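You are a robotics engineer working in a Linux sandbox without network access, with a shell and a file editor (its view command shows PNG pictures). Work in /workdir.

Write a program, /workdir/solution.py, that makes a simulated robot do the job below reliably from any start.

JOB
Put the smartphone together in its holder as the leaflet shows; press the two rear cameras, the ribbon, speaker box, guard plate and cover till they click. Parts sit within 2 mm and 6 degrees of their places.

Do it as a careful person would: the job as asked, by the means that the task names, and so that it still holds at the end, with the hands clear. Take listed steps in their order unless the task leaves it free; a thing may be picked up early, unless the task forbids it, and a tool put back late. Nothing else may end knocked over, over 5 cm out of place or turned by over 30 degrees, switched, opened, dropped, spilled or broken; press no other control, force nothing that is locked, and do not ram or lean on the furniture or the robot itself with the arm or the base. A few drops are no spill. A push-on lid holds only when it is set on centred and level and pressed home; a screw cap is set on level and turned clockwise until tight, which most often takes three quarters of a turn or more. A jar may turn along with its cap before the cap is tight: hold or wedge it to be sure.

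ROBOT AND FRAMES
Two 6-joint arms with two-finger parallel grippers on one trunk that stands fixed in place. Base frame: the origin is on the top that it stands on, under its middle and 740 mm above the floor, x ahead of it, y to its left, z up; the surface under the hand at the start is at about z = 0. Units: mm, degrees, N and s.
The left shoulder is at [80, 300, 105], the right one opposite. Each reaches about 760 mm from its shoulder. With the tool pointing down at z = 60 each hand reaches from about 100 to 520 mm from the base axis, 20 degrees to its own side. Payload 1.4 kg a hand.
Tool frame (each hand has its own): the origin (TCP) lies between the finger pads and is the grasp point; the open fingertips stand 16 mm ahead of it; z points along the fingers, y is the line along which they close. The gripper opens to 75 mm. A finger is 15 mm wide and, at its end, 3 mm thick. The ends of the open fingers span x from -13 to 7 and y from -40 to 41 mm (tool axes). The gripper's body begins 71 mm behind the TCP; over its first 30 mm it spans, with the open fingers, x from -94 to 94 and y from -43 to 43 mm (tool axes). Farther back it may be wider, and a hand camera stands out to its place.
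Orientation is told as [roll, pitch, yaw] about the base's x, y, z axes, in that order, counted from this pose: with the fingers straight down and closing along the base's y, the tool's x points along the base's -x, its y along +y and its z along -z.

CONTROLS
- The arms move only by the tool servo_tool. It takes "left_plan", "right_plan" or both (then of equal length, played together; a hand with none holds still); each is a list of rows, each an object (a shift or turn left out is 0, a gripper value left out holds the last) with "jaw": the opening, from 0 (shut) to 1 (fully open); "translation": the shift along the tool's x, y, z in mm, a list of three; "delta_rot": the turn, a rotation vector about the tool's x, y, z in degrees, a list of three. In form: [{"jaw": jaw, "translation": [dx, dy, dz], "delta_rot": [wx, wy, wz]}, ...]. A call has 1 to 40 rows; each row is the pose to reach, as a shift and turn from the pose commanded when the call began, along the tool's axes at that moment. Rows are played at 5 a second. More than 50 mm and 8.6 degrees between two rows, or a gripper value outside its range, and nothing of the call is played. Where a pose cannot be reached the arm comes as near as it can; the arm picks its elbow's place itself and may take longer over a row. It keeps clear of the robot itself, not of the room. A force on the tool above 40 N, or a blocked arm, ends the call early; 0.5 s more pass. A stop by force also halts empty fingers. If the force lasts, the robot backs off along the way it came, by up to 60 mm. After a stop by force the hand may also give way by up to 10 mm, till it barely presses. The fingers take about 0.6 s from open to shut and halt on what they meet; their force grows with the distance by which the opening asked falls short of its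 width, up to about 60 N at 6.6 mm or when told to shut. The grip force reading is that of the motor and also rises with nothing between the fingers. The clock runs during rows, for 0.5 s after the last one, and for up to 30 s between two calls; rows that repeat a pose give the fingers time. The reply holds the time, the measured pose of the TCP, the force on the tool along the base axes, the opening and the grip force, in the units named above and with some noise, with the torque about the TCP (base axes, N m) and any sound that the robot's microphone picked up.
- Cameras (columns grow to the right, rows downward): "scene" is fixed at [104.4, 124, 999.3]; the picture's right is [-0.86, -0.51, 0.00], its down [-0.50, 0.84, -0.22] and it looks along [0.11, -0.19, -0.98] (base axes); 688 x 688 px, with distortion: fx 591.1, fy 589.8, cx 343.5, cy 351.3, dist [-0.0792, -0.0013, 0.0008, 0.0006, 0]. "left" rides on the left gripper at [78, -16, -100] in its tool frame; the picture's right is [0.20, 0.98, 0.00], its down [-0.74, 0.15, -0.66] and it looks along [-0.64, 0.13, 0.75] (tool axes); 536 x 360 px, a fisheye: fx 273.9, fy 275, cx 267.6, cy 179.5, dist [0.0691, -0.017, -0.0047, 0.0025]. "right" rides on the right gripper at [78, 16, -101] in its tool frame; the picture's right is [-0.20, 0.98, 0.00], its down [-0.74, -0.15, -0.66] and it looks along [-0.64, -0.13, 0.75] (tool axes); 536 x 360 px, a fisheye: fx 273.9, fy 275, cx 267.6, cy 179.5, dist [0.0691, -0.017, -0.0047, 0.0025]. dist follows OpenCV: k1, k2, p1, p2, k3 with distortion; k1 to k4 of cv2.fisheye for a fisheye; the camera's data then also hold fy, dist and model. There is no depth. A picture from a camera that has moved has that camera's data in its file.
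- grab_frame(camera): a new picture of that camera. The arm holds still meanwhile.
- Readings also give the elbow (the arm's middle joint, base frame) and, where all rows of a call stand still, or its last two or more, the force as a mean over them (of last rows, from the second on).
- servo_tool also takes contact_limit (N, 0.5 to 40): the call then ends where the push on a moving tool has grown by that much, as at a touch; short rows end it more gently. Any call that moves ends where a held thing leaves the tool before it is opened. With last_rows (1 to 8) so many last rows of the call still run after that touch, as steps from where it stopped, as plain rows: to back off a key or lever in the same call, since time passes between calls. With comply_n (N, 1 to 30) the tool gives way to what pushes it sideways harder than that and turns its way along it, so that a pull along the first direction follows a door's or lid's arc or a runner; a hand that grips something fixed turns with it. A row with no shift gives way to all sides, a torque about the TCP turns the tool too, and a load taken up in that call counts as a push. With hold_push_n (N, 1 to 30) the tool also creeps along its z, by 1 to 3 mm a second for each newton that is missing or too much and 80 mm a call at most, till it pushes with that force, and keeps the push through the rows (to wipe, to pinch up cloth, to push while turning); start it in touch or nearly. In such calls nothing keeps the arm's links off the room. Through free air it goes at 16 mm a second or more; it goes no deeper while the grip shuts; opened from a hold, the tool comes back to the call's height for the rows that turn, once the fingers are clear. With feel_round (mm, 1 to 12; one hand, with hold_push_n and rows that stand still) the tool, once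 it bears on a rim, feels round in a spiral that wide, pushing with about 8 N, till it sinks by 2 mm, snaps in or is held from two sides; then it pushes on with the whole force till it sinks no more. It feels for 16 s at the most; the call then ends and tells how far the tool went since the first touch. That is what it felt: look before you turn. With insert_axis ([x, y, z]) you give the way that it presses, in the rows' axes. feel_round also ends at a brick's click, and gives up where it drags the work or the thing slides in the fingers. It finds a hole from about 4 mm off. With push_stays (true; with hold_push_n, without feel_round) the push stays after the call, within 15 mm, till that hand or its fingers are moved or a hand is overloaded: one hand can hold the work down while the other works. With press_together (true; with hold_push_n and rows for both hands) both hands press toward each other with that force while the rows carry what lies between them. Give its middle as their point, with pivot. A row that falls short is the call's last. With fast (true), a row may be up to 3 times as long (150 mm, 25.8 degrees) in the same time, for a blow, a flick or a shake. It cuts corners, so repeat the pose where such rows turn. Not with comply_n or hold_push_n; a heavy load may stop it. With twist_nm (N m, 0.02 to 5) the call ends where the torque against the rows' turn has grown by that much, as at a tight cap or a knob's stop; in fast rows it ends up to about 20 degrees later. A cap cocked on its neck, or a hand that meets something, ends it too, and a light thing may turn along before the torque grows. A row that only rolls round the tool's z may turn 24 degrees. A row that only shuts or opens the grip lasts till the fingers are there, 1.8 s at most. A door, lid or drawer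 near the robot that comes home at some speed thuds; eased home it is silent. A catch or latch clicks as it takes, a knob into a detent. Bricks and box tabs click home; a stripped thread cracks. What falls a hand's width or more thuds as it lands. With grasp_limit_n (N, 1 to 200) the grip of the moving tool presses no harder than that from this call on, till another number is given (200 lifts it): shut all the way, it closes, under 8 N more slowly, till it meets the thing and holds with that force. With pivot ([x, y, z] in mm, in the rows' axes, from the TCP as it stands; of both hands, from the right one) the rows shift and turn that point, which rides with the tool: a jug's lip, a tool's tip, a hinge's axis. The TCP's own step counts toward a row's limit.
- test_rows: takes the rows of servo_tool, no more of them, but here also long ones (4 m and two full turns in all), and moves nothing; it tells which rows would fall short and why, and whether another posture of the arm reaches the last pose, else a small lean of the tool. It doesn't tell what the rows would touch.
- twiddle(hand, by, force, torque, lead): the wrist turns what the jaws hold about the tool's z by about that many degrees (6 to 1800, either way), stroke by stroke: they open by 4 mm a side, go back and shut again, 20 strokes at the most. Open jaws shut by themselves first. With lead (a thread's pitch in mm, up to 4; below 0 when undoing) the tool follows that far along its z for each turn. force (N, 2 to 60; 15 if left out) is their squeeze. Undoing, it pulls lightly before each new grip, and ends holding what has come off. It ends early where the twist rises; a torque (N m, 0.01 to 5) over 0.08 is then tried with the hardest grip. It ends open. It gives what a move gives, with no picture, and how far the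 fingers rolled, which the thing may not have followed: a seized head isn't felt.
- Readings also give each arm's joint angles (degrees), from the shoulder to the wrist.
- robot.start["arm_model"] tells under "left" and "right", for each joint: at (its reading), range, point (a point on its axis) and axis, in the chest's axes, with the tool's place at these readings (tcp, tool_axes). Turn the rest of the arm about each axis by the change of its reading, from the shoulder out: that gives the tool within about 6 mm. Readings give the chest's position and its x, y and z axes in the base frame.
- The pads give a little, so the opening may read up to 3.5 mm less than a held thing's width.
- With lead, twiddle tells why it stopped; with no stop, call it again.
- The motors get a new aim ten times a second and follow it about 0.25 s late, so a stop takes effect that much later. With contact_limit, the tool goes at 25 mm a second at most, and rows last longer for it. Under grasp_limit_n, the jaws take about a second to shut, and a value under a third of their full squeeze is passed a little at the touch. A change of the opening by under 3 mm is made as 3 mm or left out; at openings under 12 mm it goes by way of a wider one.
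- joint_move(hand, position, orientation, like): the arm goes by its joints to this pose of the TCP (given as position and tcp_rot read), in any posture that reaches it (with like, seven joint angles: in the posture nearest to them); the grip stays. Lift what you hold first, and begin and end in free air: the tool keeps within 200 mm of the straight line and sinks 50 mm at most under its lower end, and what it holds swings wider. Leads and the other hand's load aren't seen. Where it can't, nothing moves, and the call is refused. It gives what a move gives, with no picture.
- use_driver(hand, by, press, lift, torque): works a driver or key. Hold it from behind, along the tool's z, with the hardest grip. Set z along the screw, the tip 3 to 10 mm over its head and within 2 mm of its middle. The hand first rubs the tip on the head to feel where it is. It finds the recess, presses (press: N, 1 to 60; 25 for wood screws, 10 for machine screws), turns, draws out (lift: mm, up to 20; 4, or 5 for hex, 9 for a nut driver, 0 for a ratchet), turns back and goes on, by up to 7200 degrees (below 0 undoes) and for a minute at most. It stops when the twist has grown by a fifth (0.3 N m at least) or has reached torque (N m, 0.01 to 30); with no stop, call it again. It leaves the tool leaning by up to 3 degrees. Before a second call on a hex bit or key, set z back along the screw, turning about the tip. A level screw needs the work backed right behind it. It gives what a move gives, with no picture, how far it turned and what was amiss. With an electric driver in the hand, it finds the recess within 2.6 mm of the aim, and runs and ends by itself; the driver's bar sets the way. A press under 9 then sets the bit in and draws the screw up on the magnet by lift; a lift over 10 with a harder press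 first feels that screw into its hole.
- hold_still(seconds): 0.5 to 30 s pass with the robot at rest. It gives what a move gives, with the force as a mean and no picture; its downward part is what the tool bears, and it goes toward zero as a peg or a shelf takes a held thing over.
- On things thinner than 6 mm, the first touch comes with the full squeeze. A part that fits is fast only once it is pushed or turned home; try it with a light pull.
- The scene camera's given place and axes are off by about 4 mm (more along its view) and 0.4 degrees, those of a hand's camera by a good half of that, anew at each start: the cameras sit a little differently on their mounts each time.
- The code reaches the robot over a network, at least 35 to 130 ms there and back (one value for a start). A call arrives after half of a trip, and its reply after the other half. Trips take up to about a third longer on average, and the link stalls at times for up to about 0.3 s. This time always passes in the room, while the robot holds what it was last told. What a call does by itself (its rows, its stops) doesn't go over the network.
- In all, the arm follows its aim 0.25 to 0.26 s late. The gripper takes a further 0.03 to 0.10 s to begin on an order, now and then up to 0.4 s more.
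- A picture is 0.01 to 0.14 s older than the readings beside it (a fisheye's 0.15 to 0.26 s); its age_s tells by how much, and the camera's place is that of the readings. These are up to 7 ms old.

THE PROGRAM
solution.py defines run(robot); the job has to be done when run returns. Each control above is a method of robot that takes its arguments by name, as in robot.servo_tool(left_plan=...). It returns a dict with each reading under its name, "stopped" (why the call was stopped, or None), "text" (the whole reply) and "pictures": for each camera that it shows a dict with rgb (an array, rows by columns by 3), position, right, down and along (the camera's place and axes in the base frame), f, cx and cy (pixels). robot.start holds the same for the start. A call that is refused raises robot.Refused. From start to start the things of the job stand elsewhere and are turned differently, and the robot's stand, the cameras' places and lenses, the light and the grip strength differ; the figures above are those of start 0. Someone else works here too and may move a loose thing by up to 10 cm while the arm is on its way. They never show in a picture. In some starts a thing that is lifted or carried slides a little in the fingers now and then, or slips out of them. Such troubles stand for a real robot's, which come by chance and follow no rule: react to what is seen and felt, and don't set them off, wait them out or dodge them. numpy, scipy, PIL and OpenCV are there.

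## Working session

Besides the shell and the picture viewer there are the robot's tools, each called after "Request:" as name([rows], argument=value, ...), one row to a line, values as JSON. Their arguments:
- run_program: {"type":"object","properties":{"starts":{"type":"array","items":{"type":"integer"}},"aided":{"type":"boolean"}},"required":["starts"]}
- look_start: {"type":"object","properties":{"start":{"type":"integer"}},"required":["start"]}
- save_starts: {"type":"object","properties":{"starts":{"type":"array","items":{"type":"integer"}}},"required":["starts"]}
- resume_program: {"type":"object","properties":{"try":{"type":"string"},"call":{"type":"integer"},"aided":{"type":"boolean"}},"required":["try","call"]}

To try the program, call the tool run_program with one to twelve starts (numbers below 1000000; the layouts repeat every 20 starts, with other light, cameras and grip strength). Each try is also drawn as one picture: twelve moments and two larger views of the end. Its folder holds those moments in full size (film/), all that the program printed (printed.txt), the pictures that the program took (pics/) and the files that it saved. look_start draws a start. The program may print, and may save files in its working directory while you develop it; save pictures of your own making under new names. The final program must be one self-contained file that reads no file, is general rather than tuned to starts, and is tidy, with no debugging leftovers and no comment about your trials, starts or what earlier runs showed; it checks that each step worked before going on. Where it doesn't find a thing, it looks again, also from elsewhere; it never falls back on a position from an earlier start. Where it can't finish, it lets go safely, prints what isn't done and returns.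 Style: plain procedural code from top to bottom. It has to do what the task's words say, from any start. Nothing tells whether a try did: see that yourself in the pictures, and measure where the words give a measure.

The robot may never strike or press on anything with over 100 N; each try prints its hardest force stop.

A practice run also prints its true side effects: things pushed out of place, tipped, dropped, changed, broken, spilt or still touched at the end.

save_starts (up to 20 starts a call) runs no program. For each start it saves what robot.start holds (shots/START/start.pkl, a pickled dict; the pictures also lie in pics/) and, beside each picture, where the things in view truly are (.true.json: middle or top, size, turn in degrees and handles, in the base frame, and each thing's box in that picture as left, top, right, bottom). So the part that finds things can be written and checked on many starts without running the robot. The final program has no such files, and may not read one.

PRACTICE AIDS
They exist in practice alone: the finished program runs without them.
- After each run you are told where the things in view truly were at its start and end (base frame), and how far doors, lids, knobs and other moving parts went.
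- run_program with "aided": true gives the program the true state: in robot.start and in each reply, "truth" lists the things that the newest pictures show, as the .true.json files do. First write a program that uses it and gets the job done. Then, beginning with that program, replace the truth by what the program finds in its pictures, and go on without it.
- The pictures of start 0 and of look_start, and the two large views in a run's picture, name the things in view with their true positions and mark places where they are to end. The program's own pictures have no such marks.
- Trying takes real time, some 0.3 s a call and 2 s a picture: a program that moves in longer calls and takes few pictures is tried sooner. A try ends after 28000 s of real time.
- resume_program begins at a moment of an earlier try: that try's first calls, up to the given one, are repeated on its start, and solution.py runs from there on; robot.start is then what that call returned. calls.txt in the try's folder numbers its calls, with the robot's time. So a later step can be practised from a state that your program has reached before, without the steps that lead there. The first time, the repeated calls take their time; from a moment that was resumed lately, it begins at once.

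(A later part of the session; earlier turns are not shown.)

```bash
cd /workdir && cat src/50_moves.py src/60_seeing.py src/65_finding.py
```

```text
# ---------------------------------------------------------------- moves

CRUISE = 66.0  # height of the TCP on its way
RUN_UP = 7.0  # length of the slow descent that ends a move


def raised(T, by):
    return pose((0, 0, by)) @ T


def drawn_to(arm, T, distance):
    way = T[:2, 3] - arm['points'][0, :2]
    return flat(*way * (distance / np.linalg.norm(way) - 1)) @ T


def within_reach(arm, goal):
    """Joint angles for `goal`, or for the nearest pose that lies more in the middle of the reach and is turned less."""
    distance = from_foot(arm, goal)
    for shift in range(0, 200, 6):
        q = inverse(arm, drawn_to(arm, goal, distance + shift * np.sign(300 - distance)))
        if q is not None:
            q[5] = np.clip(q[5], arm['limits'][5, 0] + 3, arm['limits'][5, 1] - 3)
        if leeway(arm, q) > 2:
            return q
    return arm['joints']


def route(arm, goal):
    """Stops on the way to `goal`: up to cruising height, round the arm's own foot and down, unless it is close by."""
    way = gap_to(goal, arm['pose'])
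    if np.linalg.norm(way[:2]) < 8 + 0.5 * abs(way[2]) and np.linalg.norm(way[3:]) < 10:
        return []
    ends = []
    for T in (arm['pose'], goal):
        above = raised(T, max(0, CRUISE - T[2, 3]))
        ends.append([above] * int(T[2, 3] < CRUISE - 8) + [drawn_to(arm, above, 215)] * int(from_foot(arm, T) < 195))
    return [within_reach(arm, T) for T in ends[0] + ends[1][::-1]]


def travel(arm, goal, gap=None):
    aims = glide(arm, route(arm, goal) + [within_reach(arm, goal)])
    play(arm, aims + aims[-1:] * 2, gap)


def rise(arm, height, gap=None):
    """Lift the tool straight up."""
    aims = glide(arm, [within_reach(arm, raised(arm['pose'], height))], max(2.0, height / 5))
    play(arm, aims + aims[-1:], gap)


def jaws(arm, gap, rows=3, **options):
    play(arm, [arm['joints']] * rows, gap, **options)


def run_up(arm, q):
    """A joint motion that brings the fingertips straight down to q, and in which every joint turns."""
    J = forward(arm, q)[1][:3]
    options = []
    for elbow in (-1.2, 1.2):
        turn = np.array([1.0, 0, elbow, 0, 0, 1.0])
        turn[[1, 3, 4]] = np.linalg.solve(J[:, [1, 3, 4]], (0, 0, -RUN_UP) - J @ turn)
        options.append(turn)
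    return max(options, key=lambda turn: min(abs(turn[[1, 3]])))


def settle(arm, goal, gap=None, learn=0.7):
    """Come down on `goal` slowly and with all joints turning the same way each time, so friction and play repeat."""
    q = inverse(arm, goal)
    if leeway(arm, q) < 1.5:
        raise Mishap('out of reach')
    turn = run_up(arm, q)
    lead, trail = np.sign(turn) * friction(arm, q), arm['trail'][np.sign(turn[2])]
    ramp = [q - turn - lead + trail] * 2 + [q - turn * t + lead + trail for t in (1.15, 0.92, 0.69, 0.46, 0.23, 0, 0)]
    stops = route(arm, raised(goal, RUN_UP)) + [q - turn] * int(np.linalg.norm(gap_to(goal, arm['pose'])[:3]) > 6)
    play(arm, glide(arm, stops) + ramp, gap)
    trail += learn * np.clip(q - arm['joints'], -1, 1)


def lean(arm, force):
    """Joint offsets with which the fingertips push with `force` (N along the base's axes)."""
    torque = np.degrees(forward(arm, arm['joints'])[1][:3].T @ force) / 1000
    return torque / STIFFNESS + np.sign(torque) * friction(arm, arm['joints']) * (0, 1, 1, 0, 0, 0)


def ease(arm, aim, rows=4, **options):
    """Shift the aim slowly to `aim` and stay there a moment."""
    play(arm, list(np.linspace(arm['aim'], aim, rows + 1)[1:]) + [aim] * 2, **options)


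def back_off(arm):
    """After a mishap, bring the hand up into free air."""
    if not arm['parked']:
        try:
            rise(arm, max(CRUISE + 5 - arm['pose'][2, 3], 5))
            reset_aim(arm, within_reach(arm, arm['pose']))
        except (Mishap, Gone):
            pass


def park(arm):
    """Draw the hand in and swing it out to its own side, clear of the other arm and of the scene camera's view."""
    if not arm['parked']:
        x, y = arm['points'][0, :2]
        heading = np.degrees(np.arctan2(arm['pose'][1, 3] - y, arm['pose'][0, 3] - x))
        drawn_in, aside = (flat(x, y, 0, angle) @ flat(210, 0, 130) @ DOWN for angle in (heading, np.sign(y) * 55))
        play(arm, glide(arm, route(arm, drawn_in) + [within_reach(arm, drawn_in), within_reach(arm, aside)]))
        reset_aim(arm, within_reach(arm, aside))
        arm['parked'] = True


def clear_way(arms, arm):
    for other in arms:
        if other is not arm:
            park(other)


# ---------------------------------------------------------------- keeping track of things
# things[name] is (what it lies on or the side of the hand that holds it, its pose there). What stands on the table
# has no entry; each arm keeps its own pose for it in arm['sees'], since the two arms' readings err differently.


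def where(arm, name):
    if name == arm['side']:
        return arm['pose']
    if name not in arm['things']:
        return arm['sees'][name]
    parent, T = arm['things'][name]
    return where(arm, parent) @ T


def lineage(arm, name):
    return [name] + (lineage(arm, arm['things'][name][0]) if name in arm['things'] else [])


def put(arm, name, T, parent=None):
    """Record that `name` was seen at pose T, on `parent` or where it was before."""
    if parent is None and name not in arm['things']:
        arm['sees'][name] = T
    else:
        parent = parent or arm['things'][name][0]
        arm['things'][name] = (parent, inv(where(arm, parent)) @ T)


def held_by(arm):
    return next((name for name, (parent, _) in arm['things'].items() if parent == arm['side']), None)


def hand_bodies(arm):
    T = inv(arm['mount'])
    return [(FINGERS[side], T @ pose((0, side * arm['gap'] / 2, 0))) for side in (-1, 1)] + [(PALM, T)]


def view_of(picture, camera, blockers=()):
    return {'lens': picture, 'image': picture['rgb'].astype(np.float32), 'camera': camera, 'blockers': list(blockers)}


def look(arm):
    reply = arm['robot'].grab_frame(camera=arm['side'])
    arm['clicks'] += clicked(reply)
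    arm['view'] = view_of(reply['pictures'][arm['side']], arm['pose'] @ arm['mount'], hand_bodies(arm))
    return arm['view']


def find_fingers(arm, picture):
    """Set the camera's place on the hand from where the open fingers stand in its picture."""
    motion, share = fit([view_of(picture, np.eye(4))], hand_bodies(arm), [0, 1, 2], inv(arm['mount']),
                        np.array([3, 3, 3, 0.25, 0.25, 0.25]), 20)
    if share > 0.6:
        arm['mount'] = arm['mount'] @ inv(motion)
    return share


def track(arm, views, name, station, spread, reach=3.0, pivot=None):
    """Fit `name`, with all that lies on it, to pictures of `station`. Returns its pose and the share confirmed."""
    names = [n for n in SHAPES if lineage(arm, n)[-1] in (station, arm['side'])]
    movers = [k for k, n in enumerate(names) if name in lineage(arm, n)]
    motion, share = fit(views, [(SHAPES[n], where(arm, n)) for n in names], movers,
                        where(arm, name) if pivot is None else pivot, np.array(spread, float), reach)
    return motion @ where(arm, name), share


def sight(arm, view, station, doubt):
    """Update the pose of a station from a picture; `doubt` (mm) is how far it may have seemed to move."""
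    pivot = pose(apply(arm['pose'], (0, 0, TIP)))
    for wider in [doubt] + [more for more in (12, 25) if more > doubt]:
        T, share = track(arm, [view], station, station, [wider] * 3 + [wider / 3] * 3, min(2.5 * wider + 1, 45), pivot)
        if share > 0.5:
            put(arm, station, T)
            break
    return share


def observe(arm, base, doubt):
    """Take a picture and update the pose of the station that `base` belongs to. Raises Gone if it is gone."""
    view, station = look(arm), lineage(arm, base)[-1]
    if sight(arm, view, station, doubt) <= 0.5:
        raise Gone(station)
    if station == 'holder':
        put(arm, 'frame', track(arm, [view], 'frame', station, (0.15, 0.15, 0.01, 0.01, 0.01, 0.15))[0])
    return view


def first_things():
    things = {name: (rest, flat(*place)) for name, (rest, place, _) in ON_REST.items()}
    return {**things, 'frame': ('holder', np.eye(4))}


def on_station(arm, name):
    """The pose of a thing in the axes of its station."""
    parent, T = arm['things'].get(name, (None, np.eye(4)))
    return on_station(arm, parent) @ T if parent else T


def group(arm, station, without=None):
    """The bodies of a station, posed about its origin."""
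    return [(SHAPES[n], on_station(arm, n)) for n in SHAPES if lineage(arm, n)[-1] == station and without not in lineage(arm, n)]


def height_over(bodies, points):
    """How high points stand over the bodies below them, or over the table."""
    eye = pose((0, 0, -1e5))
    X = apply(eye, points)
    distance = np.linalg.norm(X, axis=1)
    depth = cast(X / distance[:, None], [(body, eye @ T) for body, T in bodies])[1]
    return np.minimum(depth - distance, points[:, 2])


def headroom(bodies, tool, gaps, margin=0.5):
    """Height of the fingers over the bodies, with the tool at a pose among them and any of these openings."""
    points = [(x, side * (gap / 2 + y), TIP - up)
              for up in (0, 1, 2, 4, 7) for gap in gaps for side in (-1, 1)
              for x in np.linspace(-3.8 - 1.16 * up - margin, 6.5 + margin, 14 + 2 * up)
              for y in np.linspace(-margin, 2.7 + 0.2 * up + margin, 6)]
    return height_over(bodies, apply(tool, points)).min()


def examine(arm, name, spread, reach=4):
    """Look at a part from two sides and update its pose. Raises Gone if it isn't there."""
    station = lineage(arm, name)[-1]
    first = observe(arm, name, 5)
    seen_from = inv(where(arm, arm['things'][name][0])) @ first['camera']
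    above = flat(*where(arm, name)[:3, 3] + (0, 0, 30 + TIP), yaw_of(arm['pose'] @ DOWN))
    travel(arm, max((above @ flat(0, 0, 0, turn) @ DOWN for turn in (-70, 70)), key=lambda T: leeway(arm, inverse(arm, T))))
    second = observe(arm, name, 8)
    first['camera'] = where(arm, arm['things'][name][0]) @ seen_from
    T, share = track(arm, [first, second], name, station, spread, reach)
    if share < 0.33:
        raise Gone(name)
    put(arm, name, T)
    return share


# ---------------------------------------------------------------- finding things

TABLE = flat(300, -100), (250, 550)  # middle and half sides of the part of the table that the arms can reach
STATIONS = ('small rest', 'holder', 'rear cover', 'large rest')


def upright(T):
    return flat(T[0, 3], T[1, 3], 0, yaw_of(T))


def overlook(arms, spot, height):
    """Hold a hand over a spot of the table, or as near to it as it gets. Returns that arm and its picture."""
    arm = min(arms, key=lambda arm: from_foot(arm, flat(*spot[:2])) + 60 * arm['parked'] - 2000 * bool(held_by(arm)))
    clear_way(arms, arm)
    x, y = arm['points'][0, :2]
    above = flat(*spot[:2], height, np.degrees(np.arctan2(spot[1] - y, spot[0] - x))) @ DOWN
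    travel(arm, drawn_to(arm, above, np.clip(from_foot(arm, above) + 15, 200, 420)), None if held_by(arm) else FULL_GAP)
    return arm, look(arm)


def spot_station(arms, station, spot, half):
    """Look for a station within `half` mm of a spot and, if it is there, tell both arms its pose."""
    arm, view = overlook(arms, spot, 115)
    best = 0.65, None
    for T in search(view, group(arm, station), flat(*spot[:2]), (half, half), 2):
        for turned in (T, T @ flat(0, 0, 0, 180)):
            trial = {**arm, 'sees': {station: turned}}
            share, seen = sight(trial, view, station, 12), trial['sees'][station]
            if share > best[0] and tilt_of(seen) < 25 and abs(seen[2, 3]) < 40:
                best = share, seen
    if best[1] is not None:
        for each in arms:
            each['sees'][station] = best[1] if each is arm else upright(best[1])
    return best[1] is not None


def lying_pose(bodies, name, T):
    """How a part comes to lie on the bodies when it is let down from the pose T."""
    points = SHAPES[name]['points']
    half, low = abs(points[:, :2]).max(0) - 0.7, points[:, 2].min()
    sole = np.array([(x, y, 0) for x in np.linspace(-1, 1, 11) for y in np.linspace(-1, 1, 11)]) * np.r_[half, 0]
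    ground = 50 - height_over(bodies, apply(upright(T), sole) + (0, 0, 50))
    z, dx, dy = linprog((1, 0, 0), -np.c_[np.ones(len(sole)), sole[:, :2]], -ground, bounds=[(0, 50), (-1, 1), (-1, 1)]).x
    return upright(T) @ pose((0, 0, z - low), np.degrees(np.arctan((dy, -dx, 0))))


def spot_part(arms, name, spot, half):
    """Look for a loose part within `half` mm of a spot and, if it is there, record how it lies and near what."""
    arm, view = overlook(arms, spot, 80)
    things, eye, heading = arm['things'], view['camera'][:3, 3], yaw_of(arm['sees'][name])

    def apart(station, point):
        outside = abs(apply(inv(where(arm, station)), point)[:2]) - abs(SHAPES[station]['points'][:, :2]).max(0)
        return np.linalg.norm(np.maximum(outside, 0))

    near = [s for s in STATIONS if s not in things and apart(s, np.r_[spot[:2], 0]) < half + 70]
    near = sorted((s for s in near if sight(arm, view, s, 12) > 0.5), key=lambda s: apart(s, np.r_[spot[:2], 0]))
    if not near:
        return False
    area = where(arm, near[0]) @ flat(*apply(inv(where(arm, near[0])), np.r_[spot[:2], 0])[:2])
    best = 0.5, None, None
    for T in search(view, [(SHAPES[name], np.eye(4))], area, (half, half), 6):
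        station = min(near, key=lambda s: apart(s, T[:3, 3]))
        bodies, to_station = group(arm, station), inv(where(arm, station))
        ray = apply(to_station, np.linspace(T[:3, 3], eye, 400)[:60])
        point = ray[np.flatnonzero(np.r_[True, height_over(bodies, ray[1:]) < 0])[-1]]
        for turn in (0, 90, 180, 270):
            lying = lying_pose(bodies, name, flat(*point, yaw_of(to_station @ T) + turn))
            if any(np.linalg.norm(gap_to(lying, other)[:2]) < 4 and lying[2, 3] > other[2, 3]
                   for body, other in bodies if abs(body['points']).max() < 8):
                continue
            trial = {**arm, 'things': {**things, name: (station, lying)}}
            seen, share = track(trial, [view], name, station, (2, 2, 0.7, 3, 3, 6), 7)
            share -= abs(wrap(yaw_of(seen) - heading)) / 1200
            if share > best[0]:
                best = share, station, seen
    if best[1] is None:
        return False
    put(arm, name, best[2], best[1])
    try:
        travel(arm, flat(*best[2][:3, 3] + (0, 0, 30 + TIP), yaw_of(arm['pose'] @ DOWN)) @ DOWN)
        examine(arm, name, (1, 1, 0.5, 2, 2, 4))
    except Gone:
        del things[name]
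        return False
    return True


def places_to_look(arms, name):
    """Spots at which to look for a thing, and how far round them: where it was last seen, where the scene camera
    seems to show it, and then all over the table."""
    last = arms[0]['sees'].get(name)
    if last is not None:
        yield last[:3, 3], 130 if name in STATIONS else 70
    if name not in STATIONS:
        for angle in np.radians((0, 90, 180, 270)):
            yield last[:2, 3] + 75 * np.array([np.cos(angle), np.sin(angle)]), 70
    if abs(SHAPES[name]['points']).max() > 20:
        for arm in arms:
            park(arm)
        picture = arms[0]['robot'].grab_frame(camera='scene')['pictures']['scene']
        for T in search(view_of(picture, camera_pose(picture)), group(arms[0], name), *TABLE, 3):
            yield T[:3, 3], 60
    step = 200 if name in STATIONS else 120
    spots = [(x, y) for x in range(180, 450, step) for y in range(-560, 480, step)]
    for spot in sorted(spots, key=lambda spot: np.linalg.norm(spot - (TABLE[0] if last is None else last)[:2, 3])):
        yield spot, 0.65 * step


def find(arms, name):
    """Find a station, or a part that has gone astray. False if it is nowhere to be seen."""
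    for spot, half in places_to_look(arms, name):
        if (spot_station if name in STATIONS else spot_part)(arms, name, spot, half):
            for arm in arms if name not in STATIONS else ():
                del arm['sees'][name]
            return True
    return False


def lose(arms, name):
    """Record that a thing is no longer where it was thought to be."""
    last = upright(where(min(arms, key=lambda arm: arm['parked']), name))
    arms[0]['things'].pop(name, None)
    for arm in arms:
        arm['sees'][name] = last
```

```bash
cd /workdir && cat src/70_placing.py src/80_planning.py src/90_job.py
```

```text
# ---------------------------------------------------------------- fine positioning


def miss_of(arm, base, target):
    """Shift and turn from the fingertips to where they are when the tool is at `target`, a pose on thing `base`."""
    tip = pose((0, 0, TIP))
    return gap_to(where(arm, base) @ target @ tip, arm['pose'] @ tip)


def stray(miss, size):
    """How far a shift and turn (x, y, degrees) take the corners of a rectangle with half sides `size`."""
    return (abs(miss[..., :2]) + np.radians(abs(miss[..., 2:])) * np.array(size)[::-1]).max(-1)


def trim(arm, base, target, within, size, tries=7):
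    """Step the wrist's joints, while friction holds the others, until the tips are over `target`. True if they are."""
    rest, axes = arm['joints'].copy(), flat(0, 0, 0, yaw_of(where(arm, base)))[:3, :3].T
    lead = np.sign(run_up(arm, rest)) * friction(arm, rest)
    J = axes @ forward(arm, rest)[1][[0, 1, 5], 3:]
    scatter, kicks = arm['chance'].normal(size=(200, 3)) * 0.11, np.zeros(6)
    for attempt in range(tries + 1):
        miss = axes @ miss_of(arm, base, target)[[0, 1, 5]]
        if stray(miss, size) < within:
            return True
        if attempt == tries or np.linalg.norm(miss[:2]) > 3:
            return False
        options, weights = [], np.r_[1, 1, np.radians(max(size) + 3)]
        for joints in ([0], [1], [2], [0, 1], [0, 2], [1, 2], [0, 1, 2]):
            turn = np.linalg.lstsq(J[:, joints] * weights[:, None], miss * weights, rcond=None)[0]
            left = stray(miss - (turn + scatter[:, joints]) @ J[:, joints].T, size)
            options.append((np.mean(left < within) - 0.1 * left.mean() - abs(turn).max() / 20, np.array(joints) + 3, turn))
        _, joints, turn = max(options, key=lambda option: option[0])
        rest[joints] += turn / np.clip(kicks[joints], 1, 3)
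        kicks[joints] += 1
        push = lead * np.isin(range(6), joints)
        play(arm, [rest - arm['chance'].uniform(1.8, 2.8, 6) * push] * 2 + [rest + push] * 3)
        observe(arm, base, 2)


def approach(arm, base, target, gap=None):
    """Come to 12 mm over `target`, a pose on `base`, looking on the way, and return the picture from there."""
    goal = where(arm, base) @ target
    if np.linalg.norm(gap_to(goal, arm['pose'])[:2]) > 15 or np.linalg.norm(gap_to(goal, arm['pose'])[3:]) > 10:
        travel(arm, raised(goal, max(38, CRUISE - goal[2, 3])), gap)
        observe(arm, base, 12)
    settle(arm, where(arm, base) @ raised(target, 12), gap)
    return observe(arm, base, 5)


def bring(arm, base, target, within, size, band):
    """Bring the tool to `target`, a pose on `base`, to `within` mm sideways and `band` mm in height."""
    for attempt in range(10):
        settle(arm, where(arm, base) @ target, None, 0.35)
        observe(arm, base, 3)
        miss, slack = miss_of(arm, base, target), 1 + attempt / 10
        if abs(miss[2]) < band * slack and np.linalg.norm(miss[:2]) < 2 and trim(arm, base, target, within * slack, size):
            return
    raise Mishap('the hand did not come to its place')


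def touch_down(arm, base, target, within):
    """Set the fingertips lightly on a surface, at which the tool has the pose `target` on `base`."""
    for _ in range(4):
        settle(arm, where(arm, base) @ raised(target, -0.3), None, 0)
        observe(arm, base, 3)
        miss = miss_of(arm, base, target)
        if np.linalg.norm(miss[:2]) < within and miss[2] > -2:
            return


# ---------------------------------------------------------------- choosing arm and grip

# The parts in the leaflet's order: what each sits on and where; its width between jaws that close along its x and
# along its y; how high over its underside the fingertips end; the least height from which it is let go; and the spot
# at which it is pressed if it must click.
PARTS = {
    'coin motor': ('frame', (58, 24.2, FLOOR), (10, 10), 0.8, 4, None),
    'selfie camera': ('frame', (-64.8, 8.6, FLOOR), (8, 8), 0.8, 4, None),
    'ear speaker': ('frame', (-64.8, -6.7, FLOOR), (8, 14), 0.8, 4, None),
    'socket board': ('frame', (57.9, -7.4, FLOOR), (23.7, 47), -1.1, 4, None),
    'motherboard': ('frame', (-43.4, -0.2, FLOOR), (31.7, None), -0.8, 4, None),
    'small camera': ('frame', (-47.5, 23.2, FLOOR), (10, 10), 2.0, 4, (0, 0, 6.6)),
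    'large camera': ('frame', (-62.3, 23.2, FLOOR), (12.8, 12.8), 2.5, 4, (0, 0, 7.2)),
    'pouch battery': ('frame', (9.5, 0, FLOOR), (68.6, 55.6), 1.0, 3.5, None),
    'link ribbon': ('frame', (8.5, -19.9, 14.5), (None, 10.1), -1.3, 4, (0, 0, 1.4)),
    'guard plate': ('frame', (-54, -7.8, 14.4), (31.7, 45.4), -1.3, 3.7, (0, 0.5, 2.3)),
    'speaker box': ('frame', (58, 9.5, 14.2), (23.7, 42.9), -0.7, 3.9, (0, 0, 1.75)),
    'finger reader': ('guard plate', (4, 8, 1.1), (12.4, 12.4), 0.6, 2.5, None),
    'rear cover': ('frame', (0, 0, 11.2), (None, 68.9), 2.0, 6.3, (0, 0, 6.8)),
}
PARTS = {name: {'base': base, 'seat': flat(*seat), 'widths': widths, 'tips': tips, 'drop': drop, 'spot': spot}
         for name, (base, seat, widths, tips, drop, spot) in PARTS.items()}


def grips_of(name):
    """The ways to hold a part: the tool's pose on it, the width between the jaws, and how awkward that is."""
    part, grips = PARTS[name], []
    for pitch in (0, 12, -12, 24, 32):
        for offset in (0, -20, 20, -35, 35, -50, 50) if name == 'rear cover' else (0,):
            for yaw in (0, 90, 180, 270):
                # The boards are best taken where their chips reach to the edge.
                across = {'socket board': 6, 'motherboard': -3}.get(name, 0) * (yaw % 180 == 90)
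                tool = flat(offset, across, part['tips'], yaw) @ DOWN @ pose(turn=(0, pitch, 0)) @ pose((-2, 0, -TIP))
                width = part['widths'][yaw % 180 == 0]
                grips += [{'tool': tool, 'width': width, 'key': (name, yaw, offset, pitch), 'opening': min((width or 0) + 16, FULL_GAP),
                           'touch': False, 'cost': abs(offset) / 20 + abs(pitch) / 6 + (name == 'socket board' and not across)}]
    return [grip for grip in grips if grip['width']]


def fitted_grips(arm, name):
    """The ways to hold a part where it lies now: the fingers go no deeper than what lies round it lets them."""
    if name not in arm['things'] or name in ON_REST and np.linalg.norm(gap_to(on_station(arm, name), flat(*ON_REST[name][1]))[:3]) < 3:
        return grips_of(name)
    bodies, T, grips = group(arm, lineage(arm, name)[-1], name), on_station(arm, name), []
    for grip in grips_of(name):
        opening = min(grip['width'] + 5, FULL_GAP)
        lift = max(0, 0.5 - headroom(bodies, T @ grip['tool'], (grip['width'], opening)))
        if lift + PARTS[name]['tips'] < SHAPES[name]['points'][:, 2].max() - 0.8:
            grips.append({**grip, 'tool': raised(grip['tool'], lift), 'opening': opening, 'touch': lift > 0, 'cost': grip['cost'] + 2 * lift})
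    return grips


def strain(arm, base, target):
    """How hard it is for the arm to work at `target`, a pose on `base`; infinite where it can't."""
    T = upright(where(arm, lineage(arm, base)[-1])) @ on_station(arm, base) @ target
    if from_foot(arm, T) > 540:
        return np.inf
    spare = min(leeway(arm, inverse(arm, raised(T, height))) for height in (0, 12))
    return np.inf if spare < 3 else 12 / (spare - 2) + (from_foot(arm, T) / 400) ** 2


def drop_height(arm, name, base, tool, width):
    """How high over its seat a part is let go: clear of the catches, and with the fingers clear of all around."""
    room = headroom(group(arm, 'holder', name), on_station(arm, base) @ tool, (width, min(width + 4, FULL_GAP)))
    return max(2.0 if base == 'holder' else PARTS[name]['drop'], 1.4 - room)


def takings(arms, name, failed):
    """The arms and grips that can take a part from where it lies, or the one that holds it, each with its cost."""
    options = [(0.0, arm, arm['grip']) for arm in arms if held_by(arm) == name]
    options = options or [(strain(arm, name, grip['tool']) + grip['cost'] + 0.3 * arm['parked'], arm, grip)
                          for grip in fitted_grips(arms[0], name) for arm in arms]
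    options = [(cost + 2 * failed.count((arm['side'], grip['key'])), arm, grip) for cost, arm, grip in options]
    return sorted((option for option in options if option[0] < np.inf), key=lambda option: option[0])


def best_way(options, name, base, seat):
    """Of the ways to take a part, the one that best brings it to the pose `seat` on `base`: cost, arm and grip."""
    best = np.inf, None, None
    for cost, arm, grip in options:
        if cost < best[0]:
            cost += strain(arm, base, seat @ grip['tool'])
        if cost < best[0]:
            cost += drop_height(arm, name, base, seat @ grip['tool'], grip['width']) / 2
        if cost < best[0]:
            best = cost, arm, grip
    return best


def free_spots(arm, name):
    """Poses on the table beside the holder, in the holder's axes, where a part can lie with room for the fingers."""
    others = [(station, abs(SHAPES[station]['points']).max(0)[:2] + 14) for station in STATIONS if station != name]
    for spot in (flat(x, y, 0, yaw) for x in (0, -70, 70) for y in (-125, 125) for yaw in range(0, 360, 30)):
        T = where(arm, 'holder') @ spot
        outline = apply(T, SHAPES[name]['points'])
        if np.linalg.norm(T[:2, 3]) > 150 and not any(
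                (abs(apply(inv(where(arm, station)), outline)[:, :2]) < half).all(1).any() for station, half in others):
            yield raised(spot, -SHAPES[name]['points'][:, 2].min())


def plan(arms, name, failed):
    """Arm, grip, and the pose on a thing that a part goes to next: its seat or, where no hand can turn it far
    enough in one go, a spot on the table from which it is taken anew."""
    part, options = PARTS[name], takings(arms, name, failed)
    best = *best_way(options, name, part['base'], part['seat']), part['base'], part['seat']
    detour = 2 if part['tips'] > 0 else 7  # thin parts are hard to take from the table
    for spot in free_spots(arms[0], name) if best[0] > 10 + detour else ():
        cost, arm, grip = best_way(options, name, 'holder', spot)
        cost += detour
        if cost + 4 < best[0]:
            later = [{**each, 'things': {**each['things'], name: ('holder', spot)}} for each in arms]
            cost += best_way(takings(later, name, []), name, part['base'], part['seat'])[0]
            if cost < best[0]:
                best = cost, arm, grip, 'holder', spot
    if best[0] == np.inf:
        raise Mishap('no hand can reach the %s' % name)
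    return best[1:]


def best_press(arms, name, spot):
    """The arm and the tool's pose on a part with which it is best pressed at a spot."""
    options = []
    for arm in arms:
        for yaw in range(0, 360, 45):
            tool = flat(*spot, yaw) @ DOWN @ pose((-1.35, 0, -TIP))
            turn = np.linalg.norm(gap_to(where(arm, name) @ tool, arm['pose'])[3:])
            room = headroom(group(arm, 'holder', name), on_station(arm, name) @ tool, (0,), 1)
            options.append((strain(arm, name, tool) + 2 * arm['parked'] + turn / 120 + 3 * max(0, 1 - room), arm, tool))
    return min(options, key=lambda option: option[0])[1:]


# ---------------------------------------------------------------- the job


def offset_of(arm, name):
    """Shift and turn of a part from its seat."""
    part = PARTS[name]
    return gap_to(inv(where(arm, part['base']) @ part['seat']) @ where(arm, name), np.eye(4))


def follow_held(arm):
    """Update the pose of the held part, which may ride up, tip or slide between the jaws, from the last picture.

    Raises Gone if the jaws are empty."""
    name = held_by(arm)
    if arm['gap'] < arm['grip']['width'] - 2.2:
        raise Gone(name)
    put(arm, name, arm['pose'] @ arm['grip']['taken'])
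    pivot = where(arm, name) @ flat(0, 0, 0, arm['grip']['key'][1])
    T, share = track(arm, [arm['view']], name, 'holder', (0.2, 0.15, 1.0, 1, 3, 0.5), 4, pivot)
    slid, slid_share = track(arm, [arm['view']], name, 'holder', (2.5, 0.15, 1.0, 1, 4, 0.5), 12, pivot)
    put(arm, name, slid if slid_share > max(share + 0.15, 0.5) else T)
    return max(share, slid_share)


def pick(arm, name, grip):
    station = lineage(arm, name)[-1]
    view = approach(arm, name, grip['tool'], grip['opening'])
    if station != name:
        T, share = track(arm, [view], name, station, (1, 1, 0.01, 0.01, 0.01, 3), 6)
        if share < 0.3:
            raise Gone(name)
        put(arm, name, T)
    if grip['touch']:
        touch_down(arm, name, raised(grip['tool'], -0.7), 1.2)
    else:
        bring(arm, name, grip['tool'], 1.0, (12, 12), 0.5)
    play(arm, [arm['aim' if grip['touch'] else 'joints']] * 8, grip['width'] - 2.5, grasp_limit_n=15)
    if arm['gap'] < grip['width'] - 2.2:
        jaws(arm, grip['opening'])
        raise Mishap('the jaws missed the ' + name)
    if station != name:
        observe(arm, name, 2)
    # The jaws centre the part between them and turn it square.
    error = gap_to(inv(arm['pose']) @ where(arm, name) @ grip['tool'], np.eye(4))
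    arm['grip'] = {**grip, 'from': arm['pose'], 'taken': pose(error[:3] * (1, 0, 1), error[3:] * (0, 1, 0)) @ inv(grip['tool'])}
    arm['things'][name] = arm['side'], arm['grip']['taken']
    rise(arm, 14)


def place(arm, name, base, seat):
    """Bring the held part to just over the pose `seat` on `base` and let it go."""
    width, size = arm['grip']['width'], abs(SHAPES[name]['points'] - arm['grip']['tool'][:3, 3]).max(0)[:2]
    approach(arm, base, seat @ inv(arm['things'][name][1]))
    follow_held(arm)
    for _ in range(3):
        tool = seat @ inv(arm['things'][name][1])
        target = raised(tool, drop_height(arm, name, base, tool, width))
        bring(arm, base, target, 3 if base == 'holder' else 0.5 if name == 'rear cover' else 0.3, size, 0.6)
        follow_held(arm)
        if np.linalg.norm(gap_to(tool @ arm['things'][name][1], seat)[:2]) < 0.8:
            break
    jaws(arm, min(width + 4, FULL_GAP), 4)
    arm['things'][name] = base, raised(seat, 1.0 if base != 'holder' and PARTS[name]['spot'] else 0)


def check(arm, name):
    """Draw the hand back from a part and see how it lies."""
    rise(arm, 12)
    jaws(arm, FULL_GAP)
    examine(arm, name, (1, 1, 0.4 if PARTS[name]['spot'] else 0.1, 0.5, 0.5, 3))


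def press(arms, name):
    """Press on a part with the shut fingertips, harder and harder, until it clicks."""
    arm, tool = best_press(arms, name, PARTS[name]['spot'])
    clear_way(arms, arm)
    approach(arm, name, raised(tool, -4), 0)
    touch_down(arm, name, tool, 1.5)
    rest, clicks = arm['joints'], arm['clicks']
    for force in (10, 16, 22, 28, 34):
        ease(arm, rest + lean(arm, (0, 0, -force)))
        if arm['clicks'] > clicks:
            break
    ease(arm, rest)
    if arm['clicks'] > clicks:
        put(arm, name, where(arm, name) @ pose((0, 0, -offset_of(arm, name)[2])))
        rise(arm, 12)
    else:
        check(arm, name)


def nudge(arms, name):
    """Set a finger on a part that has caught on the rim of its seat, and draw it in."""
    offset, points = offset_of(arms[0], name), SHAPES[name]['points']
    top = 50 - height_over([(SHAPES[name], np.eye(4))], np.array([(x, y, 50.0) for x in (-2, 0, 2) for y in (-2, 0, 2)])).min()
    arm, tool = best_press(arms, name, (0, 0, top))
    clear_way(arms, arm)
    approach(arm, name, raised(tool, -4), 0)
    touch_down(arm, name, tool, 1.5)
    way = -where(arm, 'frame')[:3, :3] @ np.r_[offset[:2], 0] / max(np.linalg.norm(offset[:2]), 0.3)
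    rest = arm['joints']
    ease(arm, rest + lean(arm, (0, 0, -1.5)))
    ease(arm, rest + lean(arm, 3 * way - (0, 0, 1.5)) - np.r_[np.zeros(5), offset[5] * np.sign(forward(arm, rest)[1][5, 5])], 8)
    ease(arm, arm['joints'])
    seat = where(arm, PARTS[name]['base']) @ PARTS[name]['seat']
    put(arm, name, seat @ pose(offset[:3] * (0.3, 0.3, bool(PARTS[name]['spot']))))
    check(arm, name)


def install(arms, name):
    """Bring a part from wherever it lies to its seat, and press it home if it must click. True once that is so."""
    part, things, clicks = PARTS[name], arms[0]['things'], sum(arm['clicks'] for arm in arms)
    size, missing, tried, nudges, presses = abs(SHAPES[name]['points']).max(0)[:2], [], [], 0, 0
    for _ in range(24):
        try:
            while missing:
                if not find(arms, missing[-1]):
                    return False
                missing.pop()
            off = stray(offset_of(arms[0], name)[[0, 1, 5]], size) if lineage(arms[0], name)[-1] == 'holder' else np.inf
            clicked_home = sum(arm['clicks'] for arm in arms) > clicks and off < 3
            if clicked_home if part['spot'] else off < (0.9 if nudges else 0.6):
                things[name] = part['base'], inv(where(arms[0], part['base'])) @ where(arms[0], name)
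                return True
            if part['spot'] and off < 1.2 and presses <= nudges:
                press(arms, name)
                presses += 1
            elif off < 3 and nudges < 2:
                nudges += 1
                nudge(arms, name)
            else:
                arm, grip, base, seat = plan(arms, name, tried)
                tried.append((arm['side'], grip['key']))
                clear_way(arms, arm)
                if not held_by(arm):
                    pick(arm, name, grip)
                place(arm, name, base, seat)
                nudges = presses = 0
                check(arm, name)
        except (Gone, Mishap) as trouble:
            if isinstance(trouble, Gone):
                lose(arms, trouble.args[0])
                missing.append(trouble.args[0])
            for arm in arms:
                back_off(arm)
    return False


def survey(arms):
    """Find the hand cameras' places on the hands, and the stations on the table. True if all were found."""
    for _ in range(3):
        try:
            for arm in arms:
                park(arm)
                if find_fingers(arm, look(arm)['lens']) < 0.6:
                    find_fingers(arm, arm['robot'].start['pictures'][arm['side']])
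            if all(station in arms[0]['sees'] or find(arms, station) for station in STATIONS):
                return True
        except Mishap:
            for arm in arms:
                back_off(arm)
    return False


def stand_down(arm):
    """Put back a part that the hand still holds, and draw the hand away."""
    for _ in range(3):
        try:
            if held_by(arm):
                settle(arm, raised(arm['grip']['from'], 2))
                jaws(arm, arm['grip']['opening'])
                del arm['things'][held_by(arm)]
            return park(arm)
        except (Gone, Mishap):
            back_off(arm)


def run(robot):
    things, to_do = first_things(), list(PARTS)
    arms = [make_arm(robot, side, things) for side in ('left', 'right')]
    if survey(arms):
        while to_do and install(arms, to_do[0]):
            to_do.pop(0)
    for arm in arms:
        stand_down(arm)
    print('Not in place: ' + ', '.join(to_do) if to_do else 'The phone is put together.')
```

```bash
cd /workdir && cat dev/harness.py dev/spies.py dev/t3.py && cat dev/tr.sh && ls dev runs
```

```text
# ================================================================ dev harness
import pickle, time, traceback
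np.set_printoptions(suppress=True, linewidth=200, precision=2)
LOG = []; T0 = time.time(); LAST = {'n': 0}; OUT = open('trace.txt', 'w')
def say(*a): print('[%d]' % (LAST['n'] + LAST.get('base', 0)), *a, file=OUT, flush=True)
class Spy:
    def __init__(s, r): s.r = r; s.start = r.start; s.Refused = r.Refused; s.n = 0
    def __getattr__(s, k):
        f = getattr(s.r, k)
        def g(**kw):
            rep = f(**kw); s.n += 1; LAST['n'] = s.n
            if rep.get('truth'): LAST['truth'] = {**LAST.get('truth', {}), **{t['name']: t for t in rep['truth']}}
            if k != 'grab_frame':
                LAST['rep'] = rep
                LOG.append(dict(kind='call', n=s.n + LAST.get('base', 0), name=k, kw=kw, rep={a: b for a, b in rep.items() if a not in ('pictures', 'truth')}))
            extra = [l for l in rep['text'].split('\n') if l and not l.startswith(('time_s', 'left_', 'right_', 'chest', 'left joints', 'right joints', 'taken'))]
            if extra: say('   >>', ' | '.join(extra)[:200])
            return rep
        return g
_look = look
def look(arm):
    [freeze(l, True) for l in [l for l in LOG if l['kind'] == 'view'][-1:]]
    v = _look(arm); pic = {**v['lens'], 'rgb': cv2.imencode('.png', v['lens']['rgb'])[1]} if False else v['lens']
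    LOG.append(dict(kind='view', n=LAST['n'] + LAST.get('base', 0), side=arm['side'], pic={k: x for k, x in pic.items() if k != 'rgb'}, jpg=cv2.imencode('.jpg', pic['rgb'], [1, 97, cv2.IMWRITE_JPEG_SAMPLING_FACTOR, 0x111111])[1], tag=LAST.get('tag'), arm=arm))
    freeze(LOG[-1])
    return v
def freeze(l, late=False):
    if 'arm' not in l: return
    a = l['arm']
    if not late:
        l.update(pose=a['pose'].copy(), mount=a['mount'].copy(), gap=a['gap'], aim=a['aim'].copy(), joints=a['joints'].copy(), before=(dict(a['things']), dict(a['sees'])), truth=LAST.get('truth'))
    else:
        l.update(after=(dict(a['things']), dict(a['sees']))); del l['arm']
def thaw(): [freeze(l, True) for l in [l for l in LOG if l['kind'] == 'view'][-1:]]
def dump():
    thaw()
    pickle.dump(LOG, open('log.pkl', 'wb')); print('real s', round(time.time() - T0), 'cpu', round(time.process_time()), 'calls', LAST.get('n'), 'sim', LAST['rep']['time_s'])
def checkpoint(arms):
    pickle.dump([{k: v for k, v in a.items() if k not in ('robot', 'view')} for a in arms], open('state_%d.pkl' % (LAST['n'] + LAST.get('base', 0)), 'wb'))
def restore(robot, run, n):
    import glob
    arms = pickle.load(open(glob.glob('/workdir/runs/%s*/state_%d.pkl' % (run, n))[0], 'rb')); LAST['base'] = n
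    for a in arms: a['robot'] = robot
    return arms
def show(T): return np.r_[T[:3, 3], turn_of(T)].round(2)
def truth(name):
    t = LAST.get('truth', {}).get(name); f = LAST.get('truth', {}).get('smartphone frame')
    return '' if t is None else 'TRUE tilt %s z %s yaw %s' % (t.get('tilt'), t.get('foot_top_z'), t['yaw'] - (f['yaw'] if f else 0))
def spy(fname, before=None, after=None):
    if fname not in globals(): return
    f = globals()[fname]
    def g(*a, **k):
        if before: before(*a, **k)
        try: r = f(*a, **k)
        except (Mishap, Gone) as e:
            if not getattr(e, 'told', False): say('  !!', fname, repr(e)); e.told = True
            raise
        if after: after(r, *a, **k)
        return r
    globals()[fname] = g
spy('play', before=lambda *a, **k: thaw())
spy('install', before=lambda arms, name: (LAST.update(tag=name), say('==', name), checkpoint(arms)), after=lambda r, arms, name: r or say('FAILED', name))
spy('plan', after=lambda r, arms, name, failed: say('  plan', r[0]['side'], r[1]['key'][1:], r[2], 'touch' * int(r[1]['touch'])))
spy('find_fingers', after=lambda r, arm, pic: r < 0.8 and say('fingers %.2f' % r))
spy('spot_station', after=lambda r, arms, st, spot, half: say('spot', st, np.round(spot), r and show(arms[0]['sees'][st])))
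spy('spot_part', after=lambda r, arms, st, spot, half: say('spot', st, np.round(spot), r and (arms[0]['things'][st][0], show(arms[0]['things'][st][1]), show(where(arms[0], st))), LAST.get('truth', {}).get(st)))
spy('sight', after=lambda r, arm, view, st, doubt: r < 0.62 and 'spot_station' not in [f.name for f in traceback.extract_stack()] and say('   sight', st, doubt, '%.2f' % r))
spy('bring', before=lambda *a: LAST.update(b0=LAST['n']), after=lambda r, arm, base, target, *a: say('  brought', miss_of(arm, base, target), 'calls', LAST['n'] - LAST['b0']))
spy('touch_down', before=lambda *a: LAST.update(b0=LAST['n']), after=lambda r, arm, base, target, *a: say('  touched', miss_of(arm, base, target), 'calls', LAST['n'] - LAST['b0'], 'F', arm['force']))
spy('follow_held', after=lambda r, arm, *a: say('  held %.2f' % r, show(inv(arm['grip']['taken']) @ arm['things'][held_by(arm)][1]), 'gap', arm['gap'], truth(held_by(arm))))
spy('examine', after=lambda r, arm, name, *a: say('  examined %.2f' % r, offset_of(arm, name), truth(name)))
spy('press', before=lambda *a: say('  press'))
spy('nudge', before=lambda *a: say('  NUDGE'))
spy('lose', before=lambda arms, name: (say('  LOST', name), checkpoint(arms)))
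spy('observe'); spy('settle'); spy('pick'); spy('place'); spy('find')
_run = run
def run(robot):
    try: (experiment if 'experiment' in globals() else _run)(Spy(robot))
    finally: dump()
VAR = {'A': (2.5, 15), 'B': (1.3, 200), 'C': (99, 4), 'D': (2.5, 4), 'E': (0.7, 200)}
def experiment(robot):
    things = first_things(); arms = [make_arm(robot, side, things) for side in ('left', 'right')]
    for arm in arms: park(arm); find_fingers(arm, look(arm)['lens'])
    for s in ('small rest', 'large rest'): find(arms, s)
    rng = np.random.default_rng(int(abs(robot.start['left_position'][2]) * 1000))
    for name in ('selfie camera', 'ear speaker', 'coin motor', 'link ribbon'):
        LAST['tag'] = name; rest, seat = ON_REST[name][0], flat(*ON_REST[name][1])
        cost, arm, grip = takings(arms, name, [])[0]; clear_way(arms, arm)
        for v in rng.permutation(list(VAR)):
            try:
                view = approach(arm, name, grip['tool'], grip['opening'])
                T, share = track(arm, [view], name, rest, (1, 1, 0.01, 0.01, 0.01, 3), 6); put(arm, name, T)
                if share < 0.3 or LAST['truth'][name]['tilt'] > 3: break
                bring(arm, name, grip['tool'], 1.0, (12, 12), 0.5); m = miss_of(arm, name, grip['tool'])
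                play(arm, [arm['joints']] * 8, max(0, grip['width'] - VAR[v][0]), grasp_limit_n=VAR[v][1])
                f0 = LAST['rep'][arm['side'] + '_finger_force']; observe(arm, name, 2); t0 = LAST['truth'][name]['tilt']
                error = gap_to(inv(arm['pose']) @ where(arm, name) @ grip['tool'], np.eye(4))
                arm['grip'] = {**grip, 'taken': pose(error[:3] * (1, 0, 1), error[3:] * (0, 1, 0)) @ inv(grip['tool'])}
                things[name] = arm['side'], arm['grip']['taken']
                rise(arm, 8); view = observe(arm, rest, 5)
                T, share = track(arm, [view], name, rest, (0.2, 0.15, 1.0, 1, 3, 0.5), 4, where(arm, name) @ flat(0, 0, 0, grip['key'][1])); put(arm, name, T)
                say('GRIP', name.split()[0], v, grip['key'][1], 'miss %.1f %.1f %.1f' % tuple((arm['pose'][:3, :3].T @ m[:3])), 'gap', arm['gap'], 'F', f0, LAST['rep'][arm['side'] + '_finger_force'], 'up %.1f' % (inv(arm['grip']['taken']) @ things[name][1])[2, 3], 'tilt', t0, LAST['truth'][name]['tilt'], LAST['truth'][name]['foot_top_z'])
                bring(arm, rest, raised(seat @ inv(things[name][1]), 1.0), 0.8, (5, 5), 0.7)
                jaws(arm, grip['width'] + 5, 4); things[name] = rest, seat; rise(arm, 8, grip['opening'])
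            except (Gone, Mishap) as e:
                say('trouble', repr(e)); break
        things[name] = rest, seat; jaws(arm, 30); back_off(arm)
#!/bin/sh
# short trace: only anomalies
python - "$@" <<'PY'
import sys,re,glob
for r in sys.argv[1:]:
  for d in sorted(glob.glob('/workdir/runs/%s*'%r)):
    print('##',d.split('/')[-1]); blocks=re.split(r'(?m)^(?=\[\d+\] ==)',open(d+'/trace.txt').read())
    for b in blocks:
        L=b.strip().split('\n'); bad=any(k in b for k in ('!!','LOST','NUDGE','FAILED','fingers')) or b.count(' plan ')>1 or b.count('press')>1 or 'False' in b
        if bad: print('\n'.join(l[:135] for l in [l for l in L if 'False' not in l][:30]))
PY
dev:
ba.pkl
ba.py
ba2.py
ba3.py
cam.py
e1.py
e10.py
e11.py
e12.py
e13.py
e14.py
e15.py
e16.py
e17.py
e18.py
e19.py
e2.py
e3.py
e4.py
e5.py
e6.py
e7.py
e8.py
e9.py
ex.py
fing.py
fitted.py
fric.py
gr.py
harness.py
hb.py
kin.py
layouts.pkl
lib.py
mock.py
models_old.py
mont.py
orth.py
pl.py
pz.py
rv.py
sfm.pkl
sfm.py
spies.py
src_old
src_old2
stiff.py
sub.py
surv.py
t1.py
t2.py
t3.py
tr.py
tr.sh
x10.py
x18.py
xlib.py
zoom.py

runs:
002_start11
003_start11
004_start11
005_start11
006_start11
007_start11
008_start0
008_start3
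008_start5
009_start0
010_start0
011_start0
012_start0
013_start0
014_start0
015_start0
016_start0
017_start0
018_start0
019_start0
020_start0
021_start0
022_start0
023_start0
024_start0
025_start1
025_start3
026_start1
027_start12
027_start17
027_start18
027_start2
027_start4
027_start6
028_start12
028_start17
028_start18
028_start2
028_start4
028_start6
029_start0
029_start10
029_start11
029_start16
029_start17
029_start9
```

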